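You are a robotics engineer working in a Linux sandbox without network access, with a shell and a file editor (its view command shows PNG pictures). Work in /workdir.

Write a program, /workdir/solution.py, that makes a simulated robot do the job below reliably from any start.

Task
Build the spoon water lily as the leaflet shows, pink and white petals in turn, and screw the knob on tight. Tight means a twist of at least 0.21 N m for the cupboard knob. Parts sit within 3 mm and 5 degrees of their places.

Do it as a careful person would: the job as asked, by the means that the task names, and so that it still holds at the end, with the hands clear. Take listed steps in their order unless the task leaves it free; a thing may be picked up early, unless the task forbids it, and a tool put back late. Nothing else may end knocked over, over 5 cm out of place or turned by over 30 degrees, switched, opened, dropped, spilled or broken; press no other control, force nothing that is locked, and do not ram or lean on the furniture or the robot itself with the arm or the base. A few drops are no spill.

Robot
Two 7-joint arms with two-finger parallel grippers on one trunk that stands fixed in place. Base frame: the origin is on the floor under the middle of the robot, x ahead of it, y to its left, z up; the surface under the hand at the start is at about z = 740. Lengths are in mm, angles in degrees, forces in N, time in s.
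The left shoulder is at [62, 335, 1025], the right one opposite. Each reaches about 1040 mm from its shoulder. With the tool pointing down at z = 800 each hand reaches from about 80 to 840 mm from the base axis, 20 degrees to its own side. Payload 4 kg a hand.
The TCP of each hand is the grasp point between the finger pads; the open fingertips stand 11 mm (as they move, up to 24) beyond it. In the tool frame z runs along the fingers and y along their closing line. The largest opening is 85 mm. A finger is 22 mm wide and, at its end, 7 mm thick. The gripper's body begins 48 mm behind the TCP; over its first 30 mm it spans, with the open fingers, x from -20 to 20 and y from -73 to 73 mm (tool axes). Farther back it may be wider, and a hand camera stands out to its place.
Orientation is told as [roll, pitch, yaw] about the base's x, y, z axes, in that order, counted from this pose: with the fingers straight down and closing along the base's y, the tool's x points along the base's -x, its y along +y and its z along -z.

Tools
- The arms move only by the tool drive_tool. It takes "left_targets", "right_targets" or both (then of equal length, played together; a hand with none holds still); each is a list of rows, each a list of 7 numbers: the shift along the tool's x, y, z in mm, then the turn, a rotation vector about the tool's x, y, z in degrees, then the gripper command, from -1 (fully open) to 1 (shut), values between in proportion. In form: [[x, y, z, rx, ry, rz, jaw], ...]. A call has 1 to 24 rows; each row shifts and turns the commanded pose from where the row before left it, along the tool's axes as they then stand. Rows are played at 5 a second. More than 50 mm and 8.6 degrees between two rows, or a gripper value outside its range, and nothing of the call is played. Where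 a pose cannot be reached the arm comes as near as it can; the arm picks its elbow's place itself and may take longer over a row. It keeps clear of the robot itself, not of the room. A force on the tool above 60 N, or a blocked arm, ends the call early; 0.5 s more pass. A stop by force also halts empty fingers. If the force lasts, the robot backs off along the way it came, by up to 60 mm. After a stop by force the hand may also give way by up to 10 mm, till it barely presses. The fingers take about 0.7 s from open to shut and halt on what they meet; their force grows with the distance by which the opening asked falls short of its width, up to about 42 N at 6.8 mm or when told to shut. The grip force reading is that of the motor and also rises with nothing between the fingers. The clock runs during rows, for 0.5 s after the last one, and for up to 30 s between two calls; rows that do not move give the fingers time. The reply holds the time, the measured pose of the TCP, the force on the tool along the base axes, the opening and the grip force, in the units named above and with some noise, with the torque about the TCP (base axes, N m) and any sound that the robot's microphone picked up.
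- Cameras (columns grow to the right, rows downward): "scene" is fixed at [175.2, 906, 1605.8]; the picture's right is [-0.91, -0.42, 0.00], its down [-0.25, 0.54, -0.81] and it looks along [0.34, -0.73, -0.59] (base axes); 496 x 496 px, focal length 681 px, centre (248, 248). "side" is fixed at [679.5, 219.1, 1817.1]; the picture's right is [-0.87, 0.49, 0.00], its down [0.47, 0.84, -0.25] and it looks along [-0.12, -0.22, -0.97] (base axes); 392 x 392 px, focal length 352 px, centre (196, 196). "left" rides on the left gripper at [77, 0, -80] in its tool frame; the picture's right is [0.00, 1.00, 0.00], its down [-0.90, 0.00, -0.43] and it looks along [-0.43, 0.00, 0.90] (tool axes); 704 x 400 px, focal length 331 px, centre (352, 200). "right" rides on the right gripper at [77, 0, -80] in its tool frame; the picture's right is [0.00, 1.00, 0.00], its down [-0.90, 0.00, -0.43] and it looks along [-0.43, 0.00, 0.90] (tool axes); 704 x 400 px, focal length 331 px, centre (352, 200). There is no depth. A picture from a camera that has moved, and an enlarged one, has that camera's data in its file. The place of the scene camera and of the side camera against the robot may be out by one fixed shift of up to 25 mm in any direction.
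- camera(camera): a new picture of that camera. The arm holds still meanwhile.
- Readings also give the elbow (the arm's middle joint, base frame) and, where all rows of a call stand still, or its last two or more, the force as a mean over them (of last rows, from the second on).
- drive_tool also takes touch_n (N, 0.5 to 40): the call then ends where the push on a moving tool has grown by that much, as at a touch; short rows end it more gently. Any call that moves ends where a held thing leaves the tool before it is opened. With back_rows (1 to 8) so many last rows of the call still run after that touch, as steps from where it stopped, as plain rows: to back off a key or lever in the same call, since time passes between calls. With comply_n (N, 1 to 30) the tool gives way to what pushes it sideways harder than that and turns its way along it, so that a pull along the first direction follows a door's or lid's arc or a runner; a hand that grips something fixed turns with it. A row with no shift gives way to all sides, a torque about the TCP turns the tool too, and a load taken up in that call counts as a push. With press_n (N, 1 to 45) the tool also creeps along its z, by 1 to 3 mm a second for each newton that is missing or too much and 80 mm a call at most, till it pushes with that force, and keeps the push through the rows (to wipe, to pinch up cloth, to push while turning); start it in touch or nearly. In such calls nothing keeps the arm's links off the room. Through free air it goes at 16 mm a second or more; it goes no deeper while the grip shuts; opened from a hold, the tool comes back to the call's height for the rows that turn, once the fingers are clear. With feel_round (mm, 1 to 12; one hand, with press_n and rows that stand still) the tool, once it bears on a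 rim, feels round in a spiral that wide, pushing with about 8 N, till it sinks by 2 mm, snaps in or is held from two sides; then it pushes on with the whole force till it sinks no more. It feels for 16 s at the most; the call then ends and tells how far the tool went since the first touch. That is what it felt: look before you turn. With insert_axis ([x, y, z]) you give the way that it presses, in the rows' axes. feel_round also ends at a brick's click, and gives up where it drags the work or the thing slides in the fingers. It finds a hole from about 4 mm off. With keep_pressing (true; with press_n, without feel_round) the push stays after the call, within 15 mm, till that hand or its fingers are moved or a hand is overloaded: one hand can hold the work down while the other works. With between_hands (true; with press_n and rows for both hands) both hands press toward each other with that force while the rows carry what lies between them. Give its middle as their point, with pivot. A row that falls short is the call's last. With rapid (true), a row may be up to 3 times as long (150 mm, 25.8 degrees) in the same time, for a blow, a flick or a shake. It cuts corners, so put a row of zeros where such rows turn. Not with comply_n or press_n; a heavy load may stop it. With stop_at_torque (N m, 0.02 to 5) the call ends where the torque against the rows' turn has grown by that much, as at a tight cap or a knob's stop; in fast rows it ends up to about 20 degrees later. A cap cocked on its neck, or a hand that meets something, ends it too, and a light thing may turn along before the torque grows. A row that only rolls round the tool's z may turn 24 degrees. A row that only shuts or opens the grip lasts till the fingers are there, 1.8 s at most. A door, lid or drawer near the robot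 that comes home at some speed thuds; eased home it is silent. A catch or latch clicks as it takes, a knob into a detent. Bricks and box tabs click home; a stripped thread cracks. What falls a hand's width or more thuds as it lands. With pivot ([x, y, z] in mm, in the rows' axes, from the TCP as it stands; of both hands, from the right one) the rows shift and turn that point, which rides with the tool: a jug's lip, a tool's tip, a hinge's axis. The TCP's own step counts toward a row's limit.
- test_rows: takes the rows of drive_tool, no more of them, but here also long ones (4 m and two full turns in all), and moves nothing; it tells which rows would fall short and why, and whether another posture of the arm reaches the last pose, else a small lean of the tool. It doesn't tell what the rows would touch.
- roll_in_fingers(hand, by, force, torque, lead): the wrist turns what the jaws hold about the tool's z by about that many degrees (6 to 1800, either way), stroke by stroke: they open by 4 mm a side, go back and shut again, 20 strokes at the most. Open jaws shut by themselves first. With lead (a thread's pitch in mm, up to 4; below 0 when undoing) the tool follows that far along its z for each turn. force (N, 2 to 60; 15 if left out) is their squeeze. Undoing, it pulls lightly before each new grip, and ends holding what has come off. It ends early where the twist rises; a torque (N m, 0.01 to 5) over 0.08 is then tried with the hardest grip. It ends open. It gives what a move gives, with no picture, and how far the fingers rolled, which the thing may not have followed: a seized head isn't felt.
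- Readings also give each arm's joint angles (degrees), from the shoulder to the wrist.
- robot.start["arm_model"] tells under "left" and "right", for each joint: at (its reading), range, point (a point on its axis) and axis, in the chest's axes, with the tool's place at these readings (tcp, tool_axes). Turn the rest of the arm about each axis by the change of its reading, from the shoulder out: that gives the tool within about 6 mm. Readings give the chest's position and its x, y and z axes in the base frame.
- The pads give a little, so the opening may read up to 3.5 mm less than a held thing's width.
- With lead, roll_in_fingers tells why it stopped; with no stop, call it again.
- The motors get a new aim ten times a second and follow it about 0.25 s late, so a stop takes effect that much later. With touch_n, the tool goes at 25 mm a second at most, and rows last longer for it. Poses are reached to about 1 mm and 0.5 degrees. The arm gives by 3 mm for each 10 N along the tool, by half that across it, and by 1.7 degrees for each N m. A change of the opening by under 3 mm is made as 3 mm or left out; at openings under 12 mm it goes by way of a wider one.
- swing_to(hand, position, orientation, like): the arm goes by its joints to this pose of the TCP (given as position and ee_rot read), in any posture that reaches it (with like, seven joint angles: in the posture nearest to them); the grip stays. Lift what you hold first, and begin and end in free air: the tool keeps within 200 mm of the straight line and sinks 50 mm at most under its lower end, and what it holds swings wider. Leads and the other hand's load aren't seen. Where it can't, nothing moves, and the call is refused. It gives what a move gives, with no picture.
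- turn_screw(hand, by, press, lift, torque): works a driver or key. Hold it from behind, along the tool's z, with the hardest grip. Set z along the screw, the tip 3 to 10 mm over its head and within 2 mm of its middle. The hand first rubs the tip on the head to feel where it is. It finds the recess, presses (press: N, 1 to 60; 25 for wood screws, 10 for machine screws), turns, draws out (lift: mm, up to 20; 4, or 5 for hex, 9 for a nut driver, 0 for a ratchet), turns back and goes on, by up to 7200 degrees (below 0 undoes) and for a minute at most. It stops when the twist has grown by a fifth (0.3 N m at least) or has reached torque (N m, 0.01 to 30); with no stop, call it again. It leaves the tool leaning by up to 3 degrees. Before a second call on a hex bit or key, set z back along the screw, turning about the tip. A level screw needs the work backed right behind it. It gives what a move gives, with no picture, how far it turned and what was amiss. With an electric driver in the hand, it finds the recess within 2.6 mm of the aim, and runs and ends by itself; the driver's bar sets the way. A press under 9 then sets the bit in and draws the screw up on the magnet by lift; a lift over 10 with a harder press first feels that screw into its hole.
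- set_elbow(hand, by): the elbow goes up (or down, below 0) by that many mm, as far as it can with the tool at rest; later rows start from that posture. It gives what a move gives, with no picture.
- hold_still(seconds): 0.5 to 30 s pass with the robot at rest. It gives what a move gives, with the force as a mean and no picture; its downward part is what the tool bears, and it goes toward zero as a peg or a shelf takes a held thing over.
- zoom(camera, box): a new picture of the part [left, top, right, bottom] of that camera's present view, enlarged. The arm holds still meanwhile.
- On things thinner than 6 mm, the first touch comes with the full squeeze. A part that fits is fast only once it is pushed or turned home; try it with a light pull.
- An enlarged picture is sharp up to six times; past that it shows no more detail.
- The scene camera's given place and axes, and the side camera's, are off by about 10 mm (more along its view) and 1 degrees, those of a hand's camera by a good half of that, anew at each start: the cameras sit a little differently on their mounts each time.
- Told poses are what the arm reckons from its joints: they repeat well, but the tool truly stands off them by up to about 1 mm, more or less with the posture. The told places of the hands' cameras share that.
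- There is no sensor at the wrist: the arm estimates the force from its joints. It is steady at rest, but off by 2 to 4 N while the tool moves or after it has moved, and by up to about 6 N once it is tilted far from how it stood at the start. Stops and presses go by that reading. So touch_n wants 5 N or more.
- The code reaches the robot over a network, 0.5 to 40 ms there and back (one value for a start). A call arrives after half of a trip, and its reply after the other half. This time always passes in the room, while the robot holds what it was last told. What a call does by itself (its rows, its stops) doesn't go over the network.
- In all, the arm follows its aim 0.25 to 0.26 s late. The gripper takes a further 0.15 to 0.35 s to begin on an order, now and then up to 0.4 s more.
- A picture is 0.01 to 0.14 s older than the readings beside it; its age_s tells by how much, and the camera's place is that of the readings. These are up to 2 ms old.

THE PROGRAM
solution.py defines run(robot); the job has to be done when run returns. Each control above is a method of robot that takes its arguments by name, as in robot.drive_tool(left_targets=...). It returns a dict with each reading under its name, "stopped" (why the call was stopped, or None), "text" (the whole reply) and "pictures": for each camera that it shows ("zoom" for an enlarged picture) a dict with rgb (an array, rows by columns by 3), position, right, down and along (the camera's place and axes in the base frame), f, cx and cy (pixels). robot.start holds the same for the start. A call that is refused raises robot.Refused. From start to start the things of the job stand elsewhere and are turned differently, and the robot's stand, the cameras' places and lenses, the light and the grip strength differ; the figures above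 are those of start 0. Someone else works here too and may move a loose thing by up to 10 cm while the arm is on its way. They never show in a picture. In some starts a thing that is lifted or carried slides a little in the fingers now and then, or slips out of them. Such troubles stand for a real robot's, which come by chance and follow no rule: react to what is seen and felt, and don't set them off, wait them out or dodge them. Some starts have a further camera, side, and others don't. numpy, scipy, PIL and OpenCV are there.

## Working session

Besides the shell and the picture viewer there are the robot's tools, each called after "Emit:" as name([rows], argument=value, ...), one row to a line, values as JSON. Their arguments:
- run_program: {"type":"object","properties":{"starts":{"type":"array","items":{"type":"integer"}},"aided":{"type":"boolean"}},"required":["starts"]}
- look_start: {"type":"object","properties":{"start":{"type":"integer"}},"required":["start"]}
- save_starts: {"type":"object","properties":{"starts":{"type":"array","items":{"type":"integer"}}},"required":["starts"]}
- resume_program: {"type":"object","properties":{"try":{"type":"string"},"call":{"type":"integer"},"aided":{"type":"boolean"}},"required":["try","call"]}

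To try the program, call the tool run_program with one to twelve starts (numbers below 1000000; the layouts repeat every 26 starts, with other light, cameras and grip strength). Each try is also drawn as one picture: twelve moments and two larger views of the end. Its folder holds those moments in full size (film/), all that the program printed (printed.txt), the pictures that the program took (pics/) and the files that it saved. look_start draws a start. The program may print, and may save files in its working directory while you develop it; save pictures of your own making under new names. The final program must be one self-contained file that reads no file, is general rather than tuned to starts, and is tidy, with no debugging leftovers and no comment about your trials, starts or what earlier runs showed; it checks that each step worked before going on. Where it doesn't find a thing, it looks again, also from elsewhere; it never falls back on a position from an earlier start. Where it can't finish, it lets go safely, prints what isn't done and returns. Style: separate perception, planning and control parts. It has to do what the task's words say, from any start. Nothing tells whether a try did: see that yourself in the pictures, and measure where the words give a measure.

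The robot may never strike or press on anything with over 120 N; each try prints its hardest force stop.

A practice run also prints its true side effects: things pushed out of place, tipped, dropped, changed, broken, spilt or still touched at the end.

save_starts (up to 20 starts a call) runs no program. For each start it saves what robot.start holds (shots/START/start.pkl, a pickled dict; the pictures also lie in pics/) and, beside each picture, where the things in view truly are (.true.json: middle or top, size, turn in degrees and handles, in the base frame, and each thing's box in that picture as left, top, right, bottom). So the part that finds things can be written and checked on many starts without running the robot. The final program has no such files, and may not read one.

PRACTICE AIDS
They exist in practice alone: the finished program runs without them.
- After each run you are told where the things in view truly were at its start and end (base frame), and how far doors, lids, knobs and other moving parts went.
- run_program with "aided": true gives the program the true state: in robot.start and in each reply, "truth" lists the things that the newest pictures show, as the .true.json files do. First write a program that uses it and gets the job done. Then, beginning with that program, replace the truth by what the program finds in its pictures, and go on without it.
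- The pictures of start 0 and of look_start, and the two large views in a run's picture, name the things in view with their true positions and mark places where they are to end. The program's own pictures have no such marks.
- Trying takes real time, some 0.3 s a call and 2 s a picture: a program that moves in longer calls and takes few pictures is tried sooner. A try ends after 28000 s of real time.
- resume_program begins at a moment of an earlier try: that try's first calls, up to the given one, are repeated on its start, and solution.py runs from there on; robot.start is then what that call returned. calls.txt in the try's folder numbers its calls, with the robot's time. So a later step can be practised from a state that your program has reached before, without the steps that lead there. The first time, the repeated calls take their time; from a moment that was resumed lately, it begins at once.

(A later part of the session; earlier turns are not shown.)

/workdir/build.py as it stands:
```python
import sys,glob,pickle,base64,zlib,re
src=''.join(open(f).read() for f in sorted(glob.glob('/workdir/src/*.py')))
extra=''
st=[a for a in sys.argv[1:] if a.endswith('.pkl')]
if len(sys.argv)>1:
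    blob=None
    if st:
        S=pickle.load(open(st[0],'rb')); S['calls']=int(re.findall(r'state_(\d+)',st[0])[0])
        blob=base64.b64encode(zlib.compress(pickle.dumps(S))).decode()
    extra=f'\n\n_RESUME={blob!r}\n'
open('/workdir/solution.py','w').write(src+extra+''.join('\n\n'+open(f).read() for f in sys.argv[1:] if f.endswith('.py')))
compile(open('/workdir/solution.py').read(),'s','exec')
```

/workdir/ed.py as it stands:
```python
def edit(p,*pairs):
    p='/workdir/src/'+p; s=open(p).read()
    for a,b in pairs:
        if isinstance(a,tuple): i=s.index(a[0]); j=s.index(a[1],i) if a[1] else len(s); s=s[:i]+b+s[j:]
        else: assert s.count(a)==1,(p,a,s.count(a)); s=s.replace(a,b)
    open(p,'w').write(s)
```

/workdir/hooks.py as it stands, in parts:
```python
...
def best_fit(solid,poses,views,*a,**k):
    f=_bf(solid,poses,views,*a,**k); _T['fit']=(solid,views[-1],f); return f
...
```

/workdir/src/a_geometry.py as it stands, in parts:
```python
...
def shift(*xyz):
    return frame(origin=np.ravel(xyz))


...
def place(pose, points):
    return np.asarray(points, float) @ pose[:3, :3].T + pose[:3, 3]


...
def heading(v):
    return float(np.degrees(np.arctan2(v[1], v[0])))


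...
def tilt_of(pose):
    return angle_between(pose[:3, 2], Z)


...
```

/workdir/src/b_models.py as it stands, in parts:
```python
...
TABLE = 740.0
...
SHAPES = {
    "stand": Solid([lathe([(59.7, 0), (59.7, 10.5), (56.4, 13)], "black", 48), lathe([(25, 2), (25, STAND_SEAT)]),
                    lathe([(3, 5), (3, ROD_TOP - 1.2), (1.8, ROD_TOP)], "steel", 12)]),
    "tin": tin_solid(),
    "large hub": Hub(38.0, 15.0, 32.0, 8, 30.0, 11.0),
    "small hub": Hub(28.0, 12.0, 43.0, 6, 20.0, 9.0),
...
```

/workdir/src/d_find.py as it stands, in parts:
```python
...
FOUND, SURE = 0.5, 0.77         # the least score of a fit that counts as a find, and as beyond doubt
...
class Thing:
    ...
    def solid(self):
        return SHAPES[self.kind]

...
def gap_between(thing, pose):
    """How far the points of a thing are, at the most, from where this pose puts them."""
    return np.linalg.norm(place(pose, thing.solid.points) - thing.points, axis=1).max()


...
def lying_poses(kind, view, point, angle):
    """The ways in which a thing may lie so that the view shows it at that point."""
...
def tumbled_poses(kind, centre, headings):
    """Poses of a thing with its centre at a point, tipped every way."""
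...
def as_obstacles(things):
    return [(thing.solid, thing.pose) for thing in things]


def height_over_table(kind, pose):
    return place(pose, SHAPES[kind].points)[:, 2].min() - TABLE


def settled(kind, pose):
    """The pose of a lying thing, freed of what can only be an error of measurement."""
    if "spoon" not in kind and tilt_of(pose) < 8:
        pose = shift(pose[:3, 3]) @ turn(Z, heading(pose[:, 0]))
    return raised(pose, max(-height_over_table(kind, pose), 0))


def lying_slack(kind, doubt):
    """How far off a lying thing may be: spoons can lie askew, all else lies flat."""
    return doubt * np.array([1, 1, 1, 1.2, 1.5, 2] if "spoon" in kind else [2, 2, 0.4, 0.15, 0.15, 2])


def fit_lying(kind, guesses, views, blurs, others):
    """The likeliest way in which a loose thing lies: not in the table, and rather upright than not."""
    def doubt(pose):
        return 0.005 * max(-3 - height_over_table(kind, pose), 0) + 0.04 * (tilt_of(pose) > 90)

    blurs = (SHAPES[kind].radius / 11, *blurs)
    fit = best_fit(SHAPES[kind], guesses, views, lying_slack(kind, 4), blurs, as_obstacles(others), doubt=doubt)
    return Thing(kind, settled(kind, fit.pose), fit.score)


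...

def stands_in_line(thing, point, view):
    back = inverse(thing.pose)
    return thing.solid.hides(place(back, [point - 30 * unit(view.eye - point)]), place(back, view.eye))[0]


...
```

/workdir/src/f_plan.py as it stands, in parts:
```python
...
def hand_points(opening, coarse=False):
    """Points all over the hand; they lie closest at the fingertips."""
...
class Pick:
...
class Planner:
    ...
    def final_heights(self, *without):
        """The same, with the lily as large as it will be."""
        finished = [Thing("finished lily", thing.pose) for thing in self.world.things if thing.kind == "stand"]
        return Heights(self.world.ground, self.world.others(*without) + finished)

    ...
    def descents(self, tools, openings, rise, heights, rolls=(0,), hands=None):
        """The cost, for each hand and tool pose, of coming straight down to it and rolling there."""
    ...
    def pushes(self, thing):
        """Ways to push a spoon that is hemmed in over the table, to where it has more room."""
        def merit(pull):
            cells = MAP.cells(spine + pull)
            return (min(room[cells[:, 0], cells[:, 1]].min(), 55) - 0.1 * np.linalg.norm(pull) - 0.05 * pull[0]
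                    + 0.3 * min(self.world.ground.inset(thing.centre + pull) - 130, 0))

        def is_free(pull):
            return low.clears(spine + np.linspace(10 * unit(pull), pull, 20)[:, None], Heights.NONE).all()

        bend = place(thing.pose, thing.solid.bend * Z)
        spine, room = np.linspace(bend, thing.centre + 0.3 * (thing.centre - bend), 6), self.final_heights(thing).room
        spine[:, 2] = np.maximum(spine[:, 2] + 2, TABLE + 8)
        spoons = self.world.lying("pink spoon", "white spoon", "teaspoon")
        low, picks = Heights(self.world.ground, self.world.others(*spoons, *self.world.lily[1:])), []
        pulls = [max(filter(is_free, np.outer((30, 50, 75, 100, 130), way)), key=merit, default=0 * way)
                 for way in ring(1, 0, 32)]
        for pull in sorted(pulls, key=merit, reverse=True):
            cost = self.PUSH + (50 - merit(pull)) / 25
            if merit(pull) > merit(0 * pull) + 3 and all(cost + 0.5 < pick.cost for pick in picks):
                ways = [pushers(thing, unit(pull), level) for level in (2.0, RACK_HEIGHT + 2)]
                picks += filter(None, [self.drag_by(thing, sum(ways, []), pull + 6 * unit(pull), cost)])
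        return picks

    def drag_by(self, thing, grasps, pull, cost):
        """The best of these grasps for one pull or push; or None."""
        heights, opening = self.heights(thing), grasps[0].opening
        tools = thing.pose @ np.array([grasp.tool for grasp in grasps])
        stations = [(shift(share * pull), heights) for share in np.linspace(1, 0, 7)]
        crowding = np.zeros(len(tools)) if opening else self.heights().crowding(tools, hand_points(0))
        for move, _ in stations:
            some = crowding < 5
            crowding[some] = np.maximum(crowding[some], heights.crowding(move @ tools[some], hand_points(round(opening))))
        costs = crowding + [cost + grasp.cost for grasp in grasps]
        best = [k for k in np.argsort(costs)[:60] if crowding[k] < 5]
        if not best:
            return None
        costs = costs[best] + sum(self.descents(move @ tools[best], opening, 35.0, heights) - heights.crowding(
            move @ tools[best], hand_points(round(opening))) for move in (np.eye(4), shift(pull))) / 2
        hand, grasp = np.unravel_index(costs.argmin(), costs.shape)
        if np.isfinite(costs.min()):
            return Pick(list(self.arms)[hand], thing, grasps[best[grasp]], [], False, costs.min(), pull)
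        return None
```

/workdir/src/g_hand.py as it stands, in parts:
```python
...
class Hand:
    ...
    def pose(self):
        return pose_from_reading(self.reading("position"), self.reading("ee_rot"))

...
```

```bash
cd /workdir && cat > e1.py <<'EOF'
from ed import edit
edit('d_find.py',
 (("def fit_lying(","def stands_in_line"),'''def fit_lying(kind, guesses, views, blurs, others, former=None):
    """The likeliest way in which a loose thing lies: not in the table, rather upright than not,
    and rather as it was thought to lie."""
    def doubt(pose):
        return (0.005 * max(-3 - height_over_table(kind, pose), 0) + 0.04 * (tilt_of(pose) > 90)
                + (0.02 if former and gap_between(former, pose) > 8 else 0))

    blurs = (SHAPES[kind].radius / 11, *blurs)
    fit = best_fit(SHAPES[kind], guesses, views, lying_slack(kind, 4), blurs, as_obstacles(others), doubt=doubt)
    return Thing(kind, settled(kind, fit.pose), fit.score)


def refit_lying(thing, seen_in, views, blurs, others):
    """The same for a thing that one view has shown at about its place."""
    guesses = lying_poses(thing.kind, seen_in, thing.centre, heading(thing.pose[:, 0]))
    seen = fit_lying(thing.kind, guesses + [thing.pose], views, blurs, others, thing if len(views) == 1 else None)
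    if "spoon" in thing.kind and seen.score < SURE:
        guesses = tumbled_poses(thing.kind, seen.centre, heading(seen.pose[:, 0]) + np.array([0, 180]))
        other = fit_lying(thing.kind, guesses, views, blurs, others)
        seen = other if other.score > seen.score + 0.05 else seen
    return seen


'''))
edit('f_plan.py',
 ('''        spine, room = np.linspace(bend, thing.centre + 0.3 * (thing.centre - bend), 6), self.final_heights(thing).room
        spine[:, 2] = np.maximum(spine[:, 2] + 2, TABLE + 8)
''','''        spine = np.vstack([np.linspace(bend, thing.centre + 0.3 * (thing.centre - bend), 6),
                           place(thing.pose, [2, 0, thing.solid.bend / 2])])
        spine[:, 2] = np.maximum(spine[:, 2] + 2, TABLE + 8)
        room = self.final_heights(thing).room
'''),
 (('    def drag_by(',None),'''    def drag_by(self, thing, grasps, pull, cost):
        """The best of these grasps for one pull or push; or None."""
        heights, opening = self.heights(thing), grasps[0].opening
        tools, body = thing.pose @ np.array([grasp.tool for grasp in grasps]), hand_points(round(opening))
        crowding = np.zeros(len(tools)) if opening else self.heights().crowding(tools, body)
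        for share in np.linspace(1, 0, 7):
            free = crowding < 5
            crowding[free] = np.maximum(crowding[free], heights.crowding(shift(share * pull) @ tools[free], body))
        costs = crowding + [cost + grasp.cost for grasp in grasps]
        best = [k for k in np.argsort(costs)[:60] if crowding[k] < 5]
        if not best:
            return None
        strains = [self.descents(ends, opening, 35.0, heights) - heights.crowding(ends, body)
                   for ends in (tools[best], shift(pull) @ tools[best])]
        costs = costs[best] + np.mean(strains, axis=0)
        hand, grasp = np.unravel_index(costs.argmin(), costs.shape)
        if np.isfinite(costs.min()):
            return Pick(list(self.arms)[hand], thing, grasps[best[grasp]], [], False, costs.min(), pull)
        return None
'''))
EOF
PYTHONPATH=/workdir python e1.py && python build.py hooks.py && timeout 550 python u10.py
```

```text
0 white spoon push (np.float64(5.5), 'left', array([20., 30.,  0.]), 'lean 18') 5s relay (np.float64(2.9), 'pitch   12 roll -29 w10 lean 36')
5 teaspoon push None 5s relay None
5 teaspoon push (np.float64(6.5), 'left', array([ 21., 104.,   0.]), 'lean 18') 1s relay None
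8 teaspoon push (np.float64(5.6), 'right', array([-126.,  -52.,    0.]), 'lean 18') 7s relay (np.float64(3.5), 'pitch  -45 roll  -0 w28 lean 18')
8 pink spoon push (np.float64(5.2), 'left', array([  0., 136.,   0.]), 'lean  0') 9s relay None
9 white spoon push (np.float64(5.9), 'left', array([ -21., -104.,    0.]), 'lean 18') 4s relay None
11 teaspoon push (np.float64(6.1), 'right', array([ -27., -133.,    0.]), 'lean 18') 7s relay (np.float64(4.1), 'pitch   -5 roll  -0 w28 lean  4')
12 teaspoon push (np.float64(6.3), 'left', array([-31., -75.,   0.]), 'lean 18') 5s relay (np.float64(8.1), 'pitch    5 roll  -0 w 8 lean 34')
14 teaspoon push (np.float64(5.5), 'right', array([-57., -57.,   0.]), 'lean 18') 5s relay (np.float64(3.2), 'pitch  -35 roll  -0 w28 lean  7')
15 teaspoon push (np.float64(6.0), 'right', array([ -21., -104.,    0.]), 'lean 18') 3s relay None
16 teaspoon push (np.float64(7.1), 'right', array([  52., -126.,    0.]), 'lean  0') 6s relay (np.float64(4.1), 'pitch   -5 roll  -0 w28 lean  3')
17 pink spoon push (np.float64(6.7), 'left', array([ 27., 133.,   0.]), 'lean  0') 2s relay None
21 teaspoon push (np.float64(6.2), 'right', array([-30.,  20.,   0.]), 'lean  0') 3s relay (np.float64(3.2), 'pitch  -35 roll  -0 w28 lean 11')
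23 pink spoon push (np.float64(6.5), 'left', array([47., 31.,  0.]), 'lean  0') 3s relay (np.float64(4.1), 'pitch   -5 roll  -0 w38 lean 17')
```

Emit:
run_program(starts=[57,60,61,63,67,69,58,65,66,68,73,75])

```text
start 57: the program ran to its end; ended at 1992 s after 1453 calls; force stops 0; side effects: sl lid is still touched; picture: runs/043_start57/film.png
truly, at the start (base frame, mm): lily stand middle [675.0, 0.0, 795.0], turned -90.0 degrees; tart tin middle [582.0, -219.0, 748.0], turned -90.0 degrees; large hub middle [507.0, -406.0, 756.0], turned -160.0 degrees; soup spoon middle [836.0, 322.0, 743.0], turned 16.0 degrees; soup spoon middle [563.0, 308.0, 743.0], turned -18.0 degrees; soup spoon middle [488.0, 72.0, 743.0], turned -82.0 degrees; soup spoon middle [552.0, 139.0, 743.0], turned -167.0 degrees; soup spoon middle [712.0, 518.0, 743.0], turned -129.0 degrees; soup spoon middle [454.0, 279.0, 743.0], turned -45.0 degrees; soup spoon middle [792.0, 213.0, 743.0], turned -150.0 degrees; soup spoon middle [730.0, 121.0, 743.0], turned -4.0 degrees; small hub middle [715.0, -449.0, 761.0], turned 133.0 degrees; teaspoon middle [581.0, 65.0, 742.0], turned -117.0 degrees; teaspoon middle [445.0, -181.0, 742.0], turned -139.0 degrees; teaspoon middle [757.0, 16.0, 742.0], turned -29.0 degrees; teaspoon middle [785.0, -303.0, 760.0], turned -127.0 degrees
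truly, at the end (base frame, mm): lily stand middle [675.0, 0.0, 795.0], turned -90.0 degrees; tart tin middle [675.0, 0.0, 770.0], turned -95.0 degrees; large hub middle [675.0, 0.0, 780.0], turned -120.0 degrees; soup spoon middle [736.0, -34.0, 787.0], turned -30.0 degrees; soup spoon middle [608.0, -19.0, 787.0], turned -165.0 degrees; soup spoon middle [641.0, -61.0, 787.0], turned -120.0 degrees; soup spoon middle [694.0, -67.0, 787.0], turned -75.0 degrees; soup spoon middle [709.0, 60.0, 787.0], turned 60.0 degrees; soup spoon middle [742.0, 17.0, 787.0], turned 15.0 degrees; soup spoon middle [615.0, 34.0, 787.0], turned 150.0 degrees; soup spoon middle [657.0, 67.0, 787.0], turned 105.0 degrees; small hub middle [676.0, 1.0, 818.0], turned 30.0 degrees; teaspoon middle [633.0, 25.0, 817.0], turned 150.0 degrees; teaspoon middle [718.0, 25.0, 817.0], turned 30.0 degrees; teaspoon middle [676.0, -48.0, 817.0], turned -90.0 degrees; teaspoon middle [676.0, 50.0, 817.0], turned 90.0 degrees
[587] Trying again: the white spoon is no longer where it was.
[1407] Trying again: the disc does not sit in its place.
[1426] Trying again: there is no place to put the disc down.
[1427] Trying again: there is no place to put the disc down.
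[1428] Trying again: there is no place to put the disc down.
[1429] Trying again: there is no place to put the disc down.
[1430] Trying again: there is no place to put the disc down.
[1431] Trying again: there is no place to put the disc down.
[1432] Trying again: there is no place to put the disc down.
[1433] Trying again: there is no place to put the disc down.
[1434] Trying again: there is no place to put the disc down.
[1435] Trying again: there is no place to put the disc down.
[1436] Trying again: there is no place to put the disc down.
[1437] Trying again: there is no place to put the disc down.
[1438] Trying again: there is no place to put the disc down.
[1439] Stopped: a step keeps failing. Not built in: disc, knob.
[1439] Trying again: there is no place to put the disc down.
[1440] Trying again: there is no place to put the disc down.
[1441] Trying again: there is no place to put the disc down.
[1442] Trying again: there is no place to put the disc down.
[1443] Trying again: there is no place to put the disc down.
[1444] Trying again: there is no place to put the disc down.
[1445] Trying again: there is no place to put the disc down.
[1446] Trying again: there is no place to put the disc down.
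[1447] Trying again: there is no place to put the disc down.
[1448] Trying again: there is no place to put the disc down.
[1449] Trying again: there is no place to put the disc down.
[1450] Trying again: there is no place to put the disc down.
[1451] Trying again: there is no place to put the disc down.
[1452] Trying again: there is no place to put the disc down.
[1453] The hand could not be brought to its side.

start 60: the program ran to its end; ended at 2464 s after 1730 calls; force stops 0; side effects: none; picture: runs/043_start60/film.png
truly, at the start (base frame, mm): lily stand middle [612.0, 20.0, 795.0], turned 176.0 degrees; tart tin middle [586.0, -238.0, 748.0], turned -85.0 degrees; large hub middle [560.0, -370.0, 756.0], turned 55.0 degrees; soup spoon middle [586.0, 406.0, 743.0], turned -145.0 degrees; soup spoon middle [628.0, 305.0, 767.0], turned -180.0 degrees; soup spoon middle [702.0, 498.0, 743.0], turned -47.0 degrees; soup spoon middle [635.0, 146.0, 743.0], turned -44.0 degrees; soup spoon middle [770.0, 156.0, 743.0], turned 124.0 degrees; soup spoon middle [735.0, 358.0, 743.0], turned -75.0 degrees; soup spoon middle [732.0, 245.0, 767.0], turned 0.0 degrees; soup spoon middle [886.0, 341.0, 743.0], turned -164.0 degrees; small hub middle [418.0, -166.0, 761.0], turned 73.0 degrees; teaspoon middle [682.0, -53.0, 742.0], turned -106.0 degrees; teaspoon middle [690.0, -446.0, 742.0], turned 98.0 degrees; teaspoon middle [810.0, -321.0, 742.0], turned -15.0 degrees; teaspoon middle [426.0, 27.0, 742.0], turned -54.0 degrees
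truly, at the end (base frame, mm): lily stand middle [612.0, 20.0, 795.0], turned 176.0 degrees; tart tin middle [613.0, 20.0, 770.0], turned -89.0 degrees; large hub middle [611.0, 20.0, 780.0], turned 37.0 degrees; soup spoon middle [620.0, 88.0, 787.0], turned 82.0 degrees; soup spoon middle [556.0, -23.0, 787.0], turned -143.0 degrees; soup spoon middle [602.0, -49.0, 787.0], turned -98.0 degrees; soup spoon middle [666.0, 62.0, 787.0], turned 37.0 degrees; soup spoon middle [542.0, 29.0, 787.0], turned 172.0 degrees; soup spoon middle [653.0, -36.0, 787.0], turned -53.0 degrees; soup spoon middle [680.0, 10.0, 787.0], turned -8.0 degrees; soup spoon middle [569.0, 75.0, 787.0], turned 127.0 degrees; small hub middle [612.0, 21.0, 818.0], turned 82.0 degrees; teaspoon middle [573.0, 51.0, 817.0], turned 142.0 degrees; teaspoon middle [605.0, -28.0, 817.0], turned -98.0 degrees; teaspoon middle [618.0, 69.0, 817.0], turned 82.0 degrees; teaspoon middle [657.0, 39.0, 817.0], turned 22.0 degrees
[147] Trying again: the tin is no longer where it was.
[272] Trying again: there is less room round the teaspoon than it seemed.
[288] Trying again: there is less room round the teaspoon than it seemed.
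[406] Trying again: a swing was stopped: stopped (right hand): the held thing left the tool; the commanded pose is n
[834] Trying again: a move was stopped: stopped in row 3 (left hand): the held thing left the tool; the commanded po
[920] Trying again: a move was stopped: stopped in row 4 (left hand): the held thing left the tool; the commanded po
[1182] Trying again: a move was stopped: stopped in row 4 (right hand): the held thing left the tool; the commanded p
[1331] Trying again: the teaspoon can't be taken as it seems to lie.
[1439] Trying again: the teaspoon can't be taken as it seems to lie.
[1457] Trying again: the teaspoon can't be taken as it seems to lie.
[1473] Trying again: the teaspoon can't be taken as it seems to lie.
[1627] Trying again: the teaspoon can't be taken as it seems to lie.
[1643] Trying again: the teaspoon can't be taken as it seems to lie.
[1660] Trying again: the teaspoon can't be taken as it seems to lie.
[1677] Trying again: the teaspoon can't be taken as it seems to lie.
[1694] Trying again: the teaspoon can't be taken as it seems to lie.
[1711] Trying again: the teaspoon can't be taken as it seems to lie.
[1728] Trying again: the teaspoon can't be taken as it seems to lie.
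[1729] Stopped: a step keeps failing. Not built in: teaspoon, disc, knob.

start 61: the program ran to its end; ended at 2048 s after 1300 calls; force stops 0; side effects: none; picture: runs/043_start61/film.png
truly, at the start (base frame, mm): lily stand middle [490.0, -52.0, 795.0], turned 85.0 degrees; tart tin middle [563.0, -292.0, 748.0], turned -83.0 degrees; large hub middle [590.0, -421.0, 756.0], turned -101.0 degrees; soup spoon middle [818.0, 337.0, 743.0], turned -115.0 degrees; soup spoon middle [449.0, 360.0, 743.0], turned 109.0 degrees; soup spoon middle [413.0, 54.0, 743.0], turned 93.0 degrees; soup spoon middle [570.0, 183.0, 761.0], turned -47.0 degrees; soup spoon middle [661.0, 439.0, 743.0], turned -63.0 degrees; soup spoon middle [418.0, 309.0, 743.0], turned -53.0 degrees; soup spoon middle [675.0, 171.0, 743.0], turned 59.0 degrees; soup spoon middle [616.0, 74.0, 743.0], turned -43.0 degrees; small hub middle [539.0, -537.0, 761.0], turned -179.0 degrees; teaspoon middle [621.0, -54.0, 742.0], turned -18.0 degrees; teaspoon middle [554.0, -206.0, 742.0], turned 110.0 degrees; teaspoon middle [830.0, -432.0, 742.0], turned -115.0 degrees; teaspoon middle [926.0, -324.0, 742.0], turned -150.0 degrees
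truly, at the end (base frame, mm): lily stand middle [491.0, -52.0, 795.0], turned 85.0 degrees; tart tin middle [491.0, -53.0, 770.0], turned -91.0 degrees; large hub middle [490.0, -52.0, 780.0], turned -91.0 degrees; soup spoon middle [540.0, -3.0, 787.0], turned 44.0 degrees; soup spoon middle [492.0, 17.0, 787.0], turned 89.0 degrees; soup spoon middle [538.0, -102.0, 787.0], turned -46.0 degrees; soup spoon middle [560.0, -54.0, 787.0], turned -1.0 degrees; soup spoon middle [442.0, -2.0, 787.0], turned 134.0 degrees; soup spoon middle [489.0, -122.0, 787.0], turned -91.0 degrees; soup spoon middle [440.0, -101.0, 787.0], turned -136.0 degrees; soup spoon middle [421.0, -51.0, 787.0], turned 179.0 degrees; small hub middle [490.0, -51.0, 818.0], turned -106.0 degrees; teaspoon middle [476.0, -98.0, 817.0], turned -106.0 degrees; teaspoon middle [443.0, -63.0, 817.0], turned -166.0 degrees; teaspoon middle [538.0, -39.0, 817.0], turned 14.0 degrees; teaspoon middle [456.0, -16.0, 817.0], turned 134.0 degrees
[271] Trying again: there is less room round the white spoon than it seemed.
[988] Trying again: there is less room round the teaspoon than it seemed.
[1298] The lily is built, and its knob is tightened with about 0.33 N m.

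start 63: the program ran to its end; ended at 2193 s after 1443 calls; force stops 0; side effects: none; picture: runs/043_start63/film.png
truly, at the start (base frame, mm): lily stand middle [746.0, 124.0, 795.0], turned 2.0 degrees; tart tin middle [600.0, -129.0, 748.0], turned 9.0 degrees; large hub middle [416.0, -200.0, 756.0], turned 19.0 degrees; soup spoon middle [510.0, 283.0, 743.0], turned -90.0 degrees; soup spoon middle [648.0, 141.0, 743.0], turned -89.0 degrees; soup spoon middle [546.0, 50.0, 743.0], turned 123.0 degrees; soup spoon middle [522.0, 392.0, 743.0], turned 129.0 degrees; soup spoon middle [778.0, 574.0, 743.0], turned -131.0 degrees; soup spoon middle [530.0, 160.0, 743.0], turned 177.0 degrees; soup spoon middle [588.0, 480.0, 743.0], turned 56.0 degrees; soup spoon middle [732.0, 235.0, 767.0], turned 0.0 degrees; small hub middle [852.0, -400.0, 761.0], turned 164.0 degrees; teaspoon middle [639.0, -306.0, 742.0], turned -34.0 degrees; teaspoon middle [712.0, -178.0, 760.0], turned -42.0 degrees; teaspoon middle [513.0, -40.0, 742.0], turned 33.0 degrees; teaspoon middle [754.0, 34.0, 742.0], turned -122.0 degrees
truly, at the end (base frame, mm): lily stand middle [646.0, 137.0, 795.0], turned 1.0 degrees; tart tin middle [645.0, 137.0, 770.0], turned -1.0 degrees; large hub middle [646.0, 137.0, 780.0], turned 89.0 degrees; soup spoon middle [647.0, 206.0, 787.0], turned 89.0 degrees; soup spoon middle [597.0, 187.0, 787.0], turned 134.0 degrees; soup spoon middle [576.0, 137.0, 787.0], turned 179.0 degrees; soup spoon middle [695.0, 185.0, 787.0], turned 44.0 degrees; soup spoon middle [645.0, 67.0, 787.0], turned -91.0 degrees; soup spoon middle [596.0, 88.0, 787.0], turned -136.0 degrees; soup spoon middle [715.0, 136.0, 787.0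], turned -1.0 degrees; soup spoon middle [695.0, 88.0, 787.0], turned -46.0 degrees; small hub middle [645.0, 138.0, 818.0], turned 157.0 degrees; teaspoon middle [606.0, 108.0, 817.0], turned -143.0 degrees; teaspoon middle [639.0, 186.0, 817.0], turned 97.0 degrees; teaspoon middle [690.0, 119.0, 817.0], turned -23.0 degrees; teaspoon middle [651.0, 89.0, 817.0], turned -83.0 degrees
[1434] The lily is built, and its knob is tightened with about 0.29 N m.

start 67: the program ran to its end; ended at 318 s after 188 calls; force stops 0; side effects: none; picture: runs/043_start67/film.png
truly, at the start (base frame, mm): lily stand middle [390.0, 117.0, 795.0], turned 82.0 degrees; tart tin middle [536.0, -223.0, 748.0], turned -86.0 degrees; large hub middle [837.0, -414.0, 756.0], turned 179.0 degrees; soup spoon middle [519.0, 312.0, 743.0], turned 25.0 degrees; soup spoon middle [753.0, 395.0, 743.0], turned 167.0 degrees; soup spoon middle [693.0, 236.0, 743.0], turned -85.0 degrees; soup spoon middle [638.0, -67.0, 743.0], turned 19.0 degrees; soup spoon middle [687.0, 91.0, 743.0], turned -136.0 degrees; soup spoon middle [540.0, 415.0, 743.0], turned 175.0 degrees; soup spoon middle [785.0, 280.0, 743.0], turned 49.0 degrees; soup spoon middle [414.0, 275.0, 743.0], turned -1.0 degrees; small hub middle [533.0, -379.0, 761.0], turned 139.0 degrees; teaspoon middle [667.0, -411.0, 742.0], turned 120.0 degrees; teaspoon middle [587.0, 35.0, 742.0], turned 160.0 degrees; teaspoon middle [400.0, -337.0, 742.0], turned -70.0 degrees; teaspoon middle [721.0, -129.0, 760.0], turned -164.0 degrees
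truly, at the end (base frame, mm): lily stand middle [390.0, 117.0, 795.0], turned 82.0 degrees; tart tin middle [389.0, 117.0, 770.0], turned -108.0 degrees; large hub middle [837.0, -414.0, 756.0], turned 179.0 degrees; soup spoon middle [519.0, 312.0, 743.0], turned 25.0 degrees; soup spoon middle [753.0, 395.0, 743.0], turned 167.0 degrees; soup spoon middle [693.0, 236.0, 743.0], turned -85.0 degrees; soup spoon middle [638.0, -67.0, 743.0], turned 19.0 degrees; soup spoon middle [687.0, 91.0, 743.0], turned -136.0 degrees; soup spoon middle [540.0, 415.0, 743.0], turned 175.0 degrees; soup spoon middle [785.0, 280.0, 743.0], turned 49.0 degrees; soup spoon middle [414.0, 275.0, 743.0], turned -1.0 degrees; small hub middle [533.0, -379.0, 761.0], turned 139.0 degrees; teaspoon middle [667.0, -411.0, 742.0], turned 120.0 degrees; teaspoon middle [587.0, 35.0, 742.0], turned 160.0 degrees; teaspoon middle [400.0, -337.0, 742.0], turned -70.0 degrees; teaspoon middle [721.0, -129.0, 760.0], turned -164.0 degrees
[160] Trying again: the hand can't be parked.
[161] Trying again: the hand can't be parked.
[162] Trying again: the hand can't be parked.
[163] Trying again: the hand can't be parked.
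[164] Trying again: the hand can't be parked.
[165] Trying again: the hand can't be parked.
[166] Trying again: the hand can't be parked.
[167] Trying again: the hand can't be parked.
[168] Trying again: the hand can't be parked.
[169] Trying again: the hand can't be parked.
[170] Trying again: the hand can't be parked.
[171] Trying again: the hand can't be parked.
[172] Trying again: the hand can't be parked.
[173] Trying again: the hand can't be parked.
[174] Stopped: a step keeps failing. Not built in: large hub, pink spoon, white spoon, small hub, teaspoon, disc, kn
[174] Trying again: the hand can't be parked.
[175] Trying again: the hand can't be parked.
[176] Trying again: the hand can't be parked.
[177] Trying again: the hand can't be parked.
[178] Trying again: the hand can't be parked.
[179] Trying again: the hand can't be parked.
[180] Trying again: the hand can't be parked.
[181] Trying again: the hand can't be parked.
[182] Trying again: the hand can't be parked.
[183] Trying again: the hand can't be parked.
[184] Trying again: the hand can't be parked.
[185] Trying again: the hand can't be parked.
[186] Trying again: the hand can't be parked.
[187] Trying again: the hand can't be parked.
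[188] The hand could not be brought to its side.

start 69: the program ran to its end; ended at 1104 s after 810 calls; force stops 0; side effects: none; picture: runs/043_start69/film.png
truly, at the start (base frame, mm): lily stand middle [695.0, 75.0, 795.0], turned -80.0 degrees; tart tin middle [540.0, -249.0, 748.0], turned -96.0 degrees; large hub middle [531.0, -373.0, 756.0], turned -97.0 degrees; soup spoon middle [563.0, 296.0, 743.0], turned 99.0 degrees; soup spoon middle [381.0, 319.0, 743.0], turned -71.0 degrees; soup spoon middle [505.0, 406.0, 743.0], turned 113.0 degrees; soup spoon middle [543.0, -41.0, 743.0], turned -40.0 degrees; soup spoon middle [518.0, 190.0, 743.0], turned 136.0 degrees; soup spoon middle [697.0, 230.0, 743.0], turned -84.0 degrees; soup spoon middle [750.0, 294.0, 743.0], turned 23.0 degrees; soup spoon middle [694.0, 508.0, 743.0], turned -92.0 degrees; small hub middle [415.0, -148.0, 761.0], turned -2.0 degrees; teaspoon middle [561.0, 13.0, 742.0], turned 137.0 degrees; teaspoon middle [649.0, -393.0, 742.0], turned 0.0 degrees; teaspoon middle [658.0, -277.0, 760.0], turned 91.0 degrees; teaspoon middle [672.0, -90.0, 742.0], turned 0.0 degrees
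truly, at the end (base frame, mm): lily stand middle [695.0, 75.0, 795.0], turned -80.0 degrees; tart tin middle [696.0, 75.0, 770.0], turned -98.0 degrees; large hub middle [695.0, 75.0, 780.0], turned -16.0 degrees; soup spoon middle [715.0, 142.0, 787.0], turned 74.0 degrees; soup spoon middle [661.0, 136.0, 787.0], turned 119.0 degrees; soup spoon middle [629.0, 94.0, 787.0], turned 164.0 degrees; soup spoon middle [635.0, 41.0, 787.0], turned -151.0 degrees; soup spoon middle [677.0, 8.0, 787.0], turned -106.0 degrees; soup spoon middle [697.0, 230.0, 743.0], turned -84.0 degrees; soup spoon middle [762.0, 56.0, 787.0], turned -16.0 degrees; soup spoon middle [756.0, 109.0, 787.0], turned 29.0 degrees; small hub middle [415.0, -148.0, 761.0], turned -2.0 degrees; teaspoon middle [421.0, 20.0, 742.0], turned -1.0 degrees; teaspoon middle [649.0, -393.0, 742.0], turned 0.0 degrees; teaspoon middle [658.0, -277.0, 760.0], turned 91.0 degrees; teaspoon middle [672.0, -90.0, 742.0], turned 0.0 degrees
[590] Trying again: the pink spoon can't be taken as it seems to lie.
[608] Trying again: the pink spoon can't be taken as it seems to lie.
[624] Trying again: the pink spoon can't be taken as it seems to lie.
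[641] Trying again: the pink spoon can't be taken as it seems to lie.
[657] Trying again: the pink spoon can't be taken as it seems to lie.
[673] Trying again: the pink spoon can't be taken as it seems to lie.
[690] Trying again: the pink spoon can't be taken as it seems to lie.
[706] Trying again: the pink spoon can't be taken as it seems to lie.
[722] Trying again: the pink spoon can't be taken as it seems to lie.
[738] Trying again: the pink spoon can't be taken as it seems to lie.
[754] Trying again: the pink spoon can't be taken as it seems to lie.
[771] Trying again: the pink spoon can't be taken as it seems to lie.
[788] Trying again: the pink spoon can't be taken as it seems to lie.
[805] Trying again: the pink spoon can't be taken as it seems to lie.
[806] Stopped: a step keeps failing. Not built in: pink spoon, small hub, teaspoon, disc, knob.

start 58: the program ran to its end; ended at 1724 s after 1148 calls; force stops 0; side effects: none; picture: runs/043_start58/film.png
truly, at the start (base frame, mm): lily stand middle [622.0, 75.0, 795.0], turned -106.0 degrees; tart tin middle [520.0, -130.0, 748.0], turned 127.0 degrees; large hub middle [401.0, -381.0, 756.0], turned 82.0 degrees; soup spoon middle [400.0, 213.0, 743.0], turned 65.0 degrees; soup spoon middle [549.0, 337.0, 743.0], turned -129.0 degrees; soup spoon middle [777.0, 358.0, 743.0], turned -133.0 degrees; soup spoon middle [563.0, 505.0, 743.0], turned -179.0 degrees; soup spoon middle [682.0, 415.0, 767.0], turned 0.0 degrees; soup spoon middle [609.0, 195.0, 744.0], turned -6.0 degrees; soup spoon middle [453.0, 398.0, 743.0], turned 169.0 degrees; soup spoon middle [701.0, 546.0, 743.0], turned -101.0 degrees; small hub middle [606.0, -447.0, 761.0], turned -10.0 degrees;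 teaspoon middle [440.0, 95.0, 742.0], turned 144.0 degrees; teaspoon middle [715.0, -76.0, 742.0], turned 154.0 degrees; teaspoon middle [839.0, -236.0, 742.0], turned -22.0 degrees; teaspoon middle [631.0, -108.0, 742.0], turned 87.0 degrees
truly, at the end (base frame, mm): lily stand middle [621.0, 76.0, 795.0], turned -110.0 degrees; tart tin middle [622.0, 75.0, 770.0], turned 120.0 degrees; large hub middle [621.0, 76.0, 780.0], turned 81.0 degrees; soup spoon middle [632.0, 145.0, 787.0], turned 81.0 degrees; soup spoon middle [661.0, 20.0, 787.0], turned -54.0 degrees; soup spoon middle [610.0, 8.0, 787.0], turned -99.0 degrees; soup spoon middle [564.0, 36.0, 787.0], turned -144.0 degrees; soup spoon middle [689.0, 64.0, 787.0], turned -9.0 degrees; soup spoon middle [677.0, 117.0, 787.0], turned 36.0 degrees; soup spoon middle [552.0, 88.0, 787.0], turned 171.0 degrees; soup spoon middle [580.0, 133.0, 787.0], turned 126.0 degrees; small hub middle [622.0, 76.0, 818.0], turned 140.0 degrees; teaspoon middle [631.0, 124.0, 817.0], turned 80.0 degrees; teaspoon middle [613.0, 28.0, 817.0], turned -100.0 degrees; teaspoon middle [659.0, 45.0, 817.0], turned -40.0 degrees; teaspoon middle [667.0, 93.0, 817.0], turned 20.0 degrees
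[186] Trying again: a swing was stopped: stopped (right hand): the held thing left the tool; the commanded pose is n
[1142] The lily is built, and its knob is tightened with about 0.30 N m.

start 65: the program ran to its end; ended at 5335 s after 5387 calls; force stops 0; side effects: none; picture: runs/043_start65/film.png
truly, at the start (base frame, mm): lily stand middle [643.0, 11.0, 795.0], turned -98.0 degrees; tart tin middle [509.0, -223.0, 748.0], turned -92.0 degrees; large hub middle [603.0, -484.0, 756.0], turned -134.0 degrees; soup spoon middle [570.0, 333.0, 743.0], turned 91.0 degrees; soup spoon middle [759.0, 446.0, 743.0], turned 142.0 degrees; soup spoon middle [793.0, 280.0, 743.0], turned -173.0 degrees; soup spoon middle [481.0, 214.0, 743.0], turned 102.0 degrees; soup spoon middle [379.0, 101.0, 743.0], turned -67.0 degrees; soup spoon middle [502.0, 334.0, 743.0], turned 158.0 degrees; soup spoon middle [649.0, 117.0, 743.0], turned 17.0 degrees; soup spoon middle [750.0, -34.0, 743.0], turned 90.0 degrees; small hub middle [598.0, -369.0, 761.0], turned 56.0 degrees; teaspoon middle [481.0, -28.0, 742.0], turned -137.0 degrees; teaspoon middle [766.0, -389.0, 742.0], turned -73.0 degrees; teaspoon middle [604.0, -71.0, 742.0], turned -89.0 degrees; teaspoon middle [547.0, 70.0, 742.0], turned -119.0 degrees
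truly, at the end (base frame, mm): lily stand middle [643.0, 11.0, 795.0], turned -98.0 degrees; tart tin middle [644.0, 10.0, 770.0], turned -60.0 degrees; large hub middle [643.0, 10.0, 780.0], turned -79.0 degrees; soup spoon middle [711.0, 23.0, 787.0], turned 11.0 degrees; soup spoon middle [682.0, 68.0, 787.0], turned 56.0 degrees; soup spoon middle [630.0, 79.0, 787.0], turned 101.0 degrees; soup spoon middle [604.0, -47.0, 787.0], turned -124.0 degrees; soup spoon middle [657.0, -58.0, 787.0], turned -79.0 degrees; soup spoon middle [585.0, 49.0, 787.0], turned 146.0 degrees; soup spoon middle [575.0, -3.0, 787.0], turned -169.0 degrees; soup spoon middle [701.0, -28.0, 787.0], turned -34.0 degrees; small hub middle [644.0, 11.0, 818.0], turned 100.0 degrees; teaspoon middle [607.0, -21.0, 817.0], turned -140.0 degrees; teaspoon middle [635.0, 59.0, 817.0], turned 100.0 degrees; teaspoon middle [681.0, 42.0, 817.0], turned 40.0 degrees; teaspoon middle [598.0, 27.0, 817.0], turned 160.0 degrees
[377] Trying again: there is less room round the pink spoon than it seemed.
[583] Trying again: a move was stopped: stopped in row 4 (left hand): the held thing left the tool; the commanded po
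[793] Trying again: there is less room round the white spoon than it seemed.
[805] Trying again: the pink spoon lies otherwise than it seemed.
[817] Trying again: the pink spoon lies otherwise than it seemed.
[1037] Trying again: a swing was stopped: stopped (right hand): the held thing left the tool; the commanded pose is n
[1112] Trying again: there is less room round the teaspoon than it seemed.
[1175] Trying again: a move was stopped: stopped in row 3 (right hand): the held thing left the tool; the commanded p
[1527] Trying again: a move was stopped: stopped in row 4 (right hand): the held thing left the tool; the commanded p
[1824] Trying again: the disc can't be taken as it seems to lie.
[2123] Trying again: the disc can't be taken as it seems to lie.
[2420] Trying again: the disc can't be taken as it seems to lie.
[2716] Trying again: the disc can't be taken as it seems to lie.
[3013] Trying again: the disc can't be taken as it seems to lie.
[3309] Trying again: the disc can't be taken as it seems to lie.
[3606] Trying again: the disc can't be taken as it seems to lie.
[3901] Trying again: the disc can't be taken as it seems to lie.
[4198] Trying again: the disc can't be taken as it seems to lie.
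[4494] Trying again: the disc can't be taken as it seems to lie.
[4791] Trying again: the disc can't be taken as it seems to lie.
[5087] Trying again: the disc can't be taken as it seems to lie.
[5384] Trying again: the disc can't be taken as it seems to lie.
[5385] Stopped: a step keeps failing. Not built in: disc, knob.

start 66: the program ran to its end; ended at 2079 s after 1413 calls; force stops 0; side effects: none; picture: runs/043_start66/film.png
truly, at the start (base frame, mm): lily stand middle [611.0, -191.0, 795.0], turned 129.0 degrees; tart tin middle [515.0, -355.0, 748.0], turned -175.0 degrees; large hub middle [338.0, -235.0, 756.0], turned -53.0 degrees; soup spoon middle [500.0, 185.0, 743.0], turned 162.0 degrees; soup spoon middle [813.0, 307.0, 743.0], turned -180.0 degrees; soup spoon middle [581.0, -50.0, 743.0], turned -173.0 degrees; soup spoon middle [538.0, 112.0, 743.0], turned 26.0 degrees; soup spoon middle [374.0, 3.0, 743.0], turned 59.0 degrees; soup spoon middle [682.0, 155.0, 767.0], turned 0.0 degrees; soup spoon middle [860.0, 138.0, 743.0], turned 152.0 degrees; soup spoon middle [679.0, -10.0, 743.0], turned -160.0 degrees; small hub middle [692.0, -545.0, 761.0], turned 179.0 degrees; teaspoon middle [493.0, -198.0, 742.0], turned 120.0 degrees; teaspoon middle [761.0, -160.0, 742.0], turned -111.0 degrees; teaspoon middle [811.0, -397.0, 742.0], turned -19.0 degrees; teaspoon middle [540.0, -583.0, 742.0], turned 176.0 degrees
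truly, at the end (base frame, mm): lily stand middle [613.0, -194.0, 795.0], turned 124.0 degrees; tart tin middle [613.0, -195.0, 770.0], turned -175.0 degrees; large hub middle [613.0, -195.0, 780.0], turned -97.0 degrees; soup spoon middle [558.0, -237.0, 787.0], turned -142.0 degrees; soup spoon middle [622.0, -126.0, 787.0], turned 83.0 degrees; soup spoon middle [656.0, -250.0, 787.0], turned -52.0 degrees; soup spoon middle [682.0, -204.0, 787.0], turned -7.0 degrees; soup spoon middle [668.0, -153.0, 787.0], turned 38.0 degrees; soup spoon middle [544.0, -186.0, 787.0], turned 173.0 degrees; soup spoon middle [571.0, -140.0, 787.0], turned 128.0 degrees; soup spoon middle [605.0, -264.0, 787.0], turned -97.0 degrees; small hub middle [612.0, -194.0, 818.0], turned 158.0 degrees; teaspoon middle [574.0, -224.0, 817.0], turned -142.0 degrees; teaspoon middle [657.0, -211.0, 817.0], turned -22.0 degrees; teaspoon middle [651.0, -164.0, 817.0], turned 38.0 degrees; teaspoon middle [605.0, -146.0, 817.0], turned 98.0 degrees
[406] Trying again: the white spoon has slipped out.
[408] Trying again: a move was stopped: stopped in row 1 (right hand): the held thing left the tool; the commanded p
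[820] Trying again: a move was stopped: stopped in row 3 (right hand): the held thing left the tool; the commanded p
[1128] Trying again: a move was stopped: stopped in row 3 (right hand): the held thing left the tool; the commanded p
[1409] The lily is built, and its knob is tightened with about 0.29 N m.

start 68: the program ran to its end; ended at 1750 s after 1169 calls; force stops 0; side effects: none; picture: runs/043_start68/film.png
truly, at the start (base frame, mm): lily stand middle [654.0, -153.0, 795.0], turned 96.0 degrees; tart tin middle [470.0, -207.0, 748.0], turned -179.0 degrees; large hub middle [525.0, -450.0, 756.0], turned -90.0 degrees; soup spoon middle [828.0, 166.0, 743.0], turned 123.0 degrees; soup spoon middle [329.0, 172.0, 743.0], turned 30.0 degrees; soup spoon middle [616.0, 120.0, 760.0], turned -9.0 degrees; soup spoon middle [436.0, -18.0, 743.0], turned -83.0 degrees; soup spoon middle [756.0, 299.0, 743.0], turned 65.0 degrees; soup spoon middle [474.0, 267.0, 743.0], turned -117.0 degrees; soup spoon middle [506.0, -15.0, 743.0], turned -23.0 degrees; soup spoon middle [473.0, 99.0, 743.0], turned 60.0 degrees; small hub middle [427.0, -352.0, 761.0], turned -42.0 degrees; teaspoon middle [615.0, 38.0, 742.0], turned -44.0 degrees; teaspoon middle [507.0, -357.0, 742.0], turned 40.0 degrees; teaspoon middle [663.0, -436.0, 742.0], turned 3.0 degrees; teaspoon middle [691.0, -293.0, 761.0], turned -146.0 degrees
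truly, at the end (base frame, mm): lily stand middle [654.0, -153.0, 795.0], turned 96.0 degrees; tart tin middle [654.0, -154.0, 770.0], turned -169.0 degrees; large hub middle [654.0, -154.0, 780.0], turned -91.0 degrees; soup spoon middle [605.0, -104.0, 787.0], turned 134.0 degrees; soup spoon middle [584.0, -153.0, 787.0], turned 179.0 degrees; soup spoon middle [604.0, -202.0, 787.0], turned -136.0 degrees; soup spoon middle [653.0, -223.0, 787.0], turned -91.0 degrees; soup spoon middle [702.0, -204.0, 787.0], turned -46.0 degrees; soup spoon middle [655.0, -84.0, 787.0], turned 89.0 degrees; soup spoon middle [704.0, -106.0, 787.0], turned 44.0 degrees; soup spoon middle [723.0, -156.0, 787.0], turned -1.0 degrees; small hub middle [653.0, -154.0, 818.0], turned -48.0 degrees; teaspoon middle [701.0, -144.0, 817.0], turned 12.0 degrees; teaspoon middle [621.0, -118.0, 817.0], turned 132.0 degrees; teaspoon middle [686.0, -190.0, 817.0], turned -48.0 degrees; teaspoon middle [668.0, -108.0, 817.0], turned 72.0 degrees
[1167] The lily is built, and its knob is tightened with about 0.33 N m.

start 73: the program ran to its end; ended at 2037 s after 1384 calls; force stops 0; side effects: none; picture: runs/043_start73/film.png
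truly, at the start (base frame, mm): lily stand middle [625.0, -50.0, 795.0], turned -90.0 degrees; tart tin middle [479.0, -286.0, 748.0], turned 61.0 degrees; large hub middle [528.0, -473.0, 756.0], turned 87.0 degrees; soup spoon middle [507.0, 248.0, 743.0], turned -103.0 degrees; soup spoon middle [512.0, 50.0, 743.0], turned -87.0 degrees; soup spoon middle [593.0, 52.0, 743.0], turned 96.0 degrees; soup spoon middle [562.0, -153.0, 743.0], turned -166.0 degrees; soup spoon middle [556.0, 427.0, 743.0], turned 11.0 degrees; soup spoon middle [734.0, 341.0, 756.0], turned 173.0 degrees; soup spoon middle [857.0, 254.0, 743.0], turned -152.0 degrees; soup spoon middle [417.0, 93.0, 743.0], turned -96.0 degrees; small hub middle [627.0, -484.0, 761.0], turned -86.0 degrees; teaspoon middle [723.0, -183.0, 742.0], turned 50.0 degrees; teaspoon middle [608.0, -280.0, 750.0], turned -84.0 degrees; teaspoon middle [597.0, -398.0, 742.0], turned 90.0 degrees; teaspoon middle [665.0, -159.0, 742.0], turned 155.0 degrees
truly, at the end (base frame, mm): lily stand middle [625.0, -49.0, 795.0], turned -92.0 degrees; tart tin middle [625.0, -48.0, 770.0], turned -98.0 degrees; large hub middle [625.0, -48.0, 780.0], turned -32.0 degrees; soup spoon middle [588.0, -107.0, 787.0], turned -122.0 degrees; soup spoon middle [640.0, -116.0, 787.0], turned -77.0 degrees; soup spoon middle [683.0, -85.0, 787.0], turned -32.0 degrees; soup spoon middle [692.0, -33.0, 787.0], turned 13.0 degrees; soup spoon middle [662.0, 10.0, 787.0], turned 58.0 degrees; soup spoon middle [610.0, 19.0, 787.0], turned 103.0 degrees; soup spoon middle [566.0, -11.0, 787.0], turned 148.0 degrees; soup spoon middle [557.0, -64.0, 787.0], turned -167.0 degrees; small hub middle [624.0, -49.0, 818.0],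 turned -112.0 degrees; teaspoon middle [643.0, -4.0, 817.0], turned 68.0 degrees; teaspoon middle [606.0, -94.0, 817.0], turned -112.0 degrees; teaspoon middle [595.0, -11.0, 817.0], turned 128.0 degrees; teaspoon middle [673.0, -42.0, 817.0], turned 8.0 degrees
[142] Trying again: the tin is no longer where it was.
[1123] Trying again: the teaspoon lies otherwise than it seemed.
[1147] Trying again: the teaspoon is not between the fingers as it should be.
[1380] The lily is built, and its knob is tightened with about 0.33 N m.

start 75: the program ran to its end; ended at 74 s after 28 calls; force stops 0; side effects: none; picture: runs/043_start75/film.png
truly, at the start (base frame, mm): lily stand middle [389.0, 67.0, 795.0], turned 58.0 degrees; tart tin middle [488.0, -168.0, 748.0], turned -108.0 degrees; large hub middle [483.0, -309.0, 756.0], turned -99.0 degrees; soup spoon middle [479.0, 203.0, 743.0], turned 12.0 degrees; soup spoon middle [626.0, 568.0, 743.0], turned -113.0 degrees; soup spoon middle [418.0, 384.0, 743.0], turned -125.0 degrees; soup spoon middle [557.0, -8.0, 743.0], turned 84.0 degrees; soup spoon middle [733.0, 471.0, 743.0], turned 61.0 degrees; soup spoon middle [607.0, 381.0, 763.0], turned -20.0 degrees; soup spoon middle [805.0, 314.0, 743.0], turned 78.0 degrees; soup spoon middle [701.0, 232.0, 743.0], turned 63.0 degrees; small hub middle [818.0, -313.0, 761.0], turned -121.0 degrees; teaspoon middle [750.0, -60.0, 742.0], turned -172.0 degrees; teaspoon middle [452.0, -66.0, 742.0], turned 15.0 degrees; teaspoon middle [732.0, -16.0, 742.0], turned 92.0 degrees; teaspoon middle [633.0, 10.0, 742.0], turned 105.0 degrees
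truly, at the end (base frame, mm): lily stand middle [389.0, 67.0, 795.0], turned 58.0 degrees; tart tin middle [488.0, -168.0, 748.0], turned -108.0 degrees; large hub middle [483.0, -309.0, 756.0], turned -99.0 degrees; soup spoon middle [479.0, 203.0, 743.0], turned 12.0 degrees; soup spoon middle [626.0, 568.0, 743.0], turned -113.0 degrees; soup spoon middle [418.0, 384.0, 743.0], turned -125.0 degrees; soup spoon middle [557.0, -8.0, 743.0], turned 84.0 degrees; soup spoon middle [733.0, 471.0, 743.0], turned 61.0 degrees; soup spoon middle [607.0, 381.0, 763.0], turned -20.0 degrees; soup spoon middle [805.0, 314.0, 743.0], turned 78.0 degrees; soup spoon middle [701.0, 232.0, 743.0], turned 63.0 degrees; small hub middle [818.0, -313.0, 761.0], turned -121.0 degrees; teaspoon middle [750.0, -60.0, 742.0], turned -172.0 degrees; teaspoon middle [452.0, -66.0, 742.0], turned 15.0 degrees; teaspoon middle [732.0, -16.0, 742.0], turned 92.0 degrees; teaspoon middle [633.0, 10.0, 742.0], turned 105.0 degrees
[0] Trying again: the hand can't be parked.
[1] Trying again: the hand can't be parked.
[2] Trying again: the hand can't be parked.
[3] Trying again: the hand can't be parked.
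[4] Trying again: the hand can't be parked.
[5] Trying again: the hand can't be parked.
[6] Trying again: the hand can't be parked.
[7] Trying again: the hand can't be parked.
[8] Trying again: the hand can't be parked.
[9] Trying again: the hand can't be parked.
[10] Trying again: the hand can't be parked.
[11] Trying again: the hand can't be parked.
[12] Trying again: the hand can't be parked.
[13] Trying again: the hand can't be parked.
[14] Stopped: a step keeps failing. Not built in: stand, tin, large hub, pink spoon, white spoon, small hub, teaspo
[14] Trying again: the hand can't be parked.
[15] Trying again: the hand can't be parked.
[16] Trying again: the hand can't be parked.
[17] Trying again: the hand can't be parked.
[18] Trying again: the hand can't be parked.
[19] Trying again: the hand can't be parked.
[20] Trying again: the hand can't be parked.
[21] Trying again: the hand can't be parked.
[22] Trying again: the hand can't be parked.
[23] Trying again: the hand can't be parked.
[24] Trying again: the hand can't be parked.
[25] Trying again: the hand can't be parked.
[26] Trying again: the hand can't be parked.
[27] Trying again: the hand can't be parked.
[28] The hand could not be brought to its side.
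```

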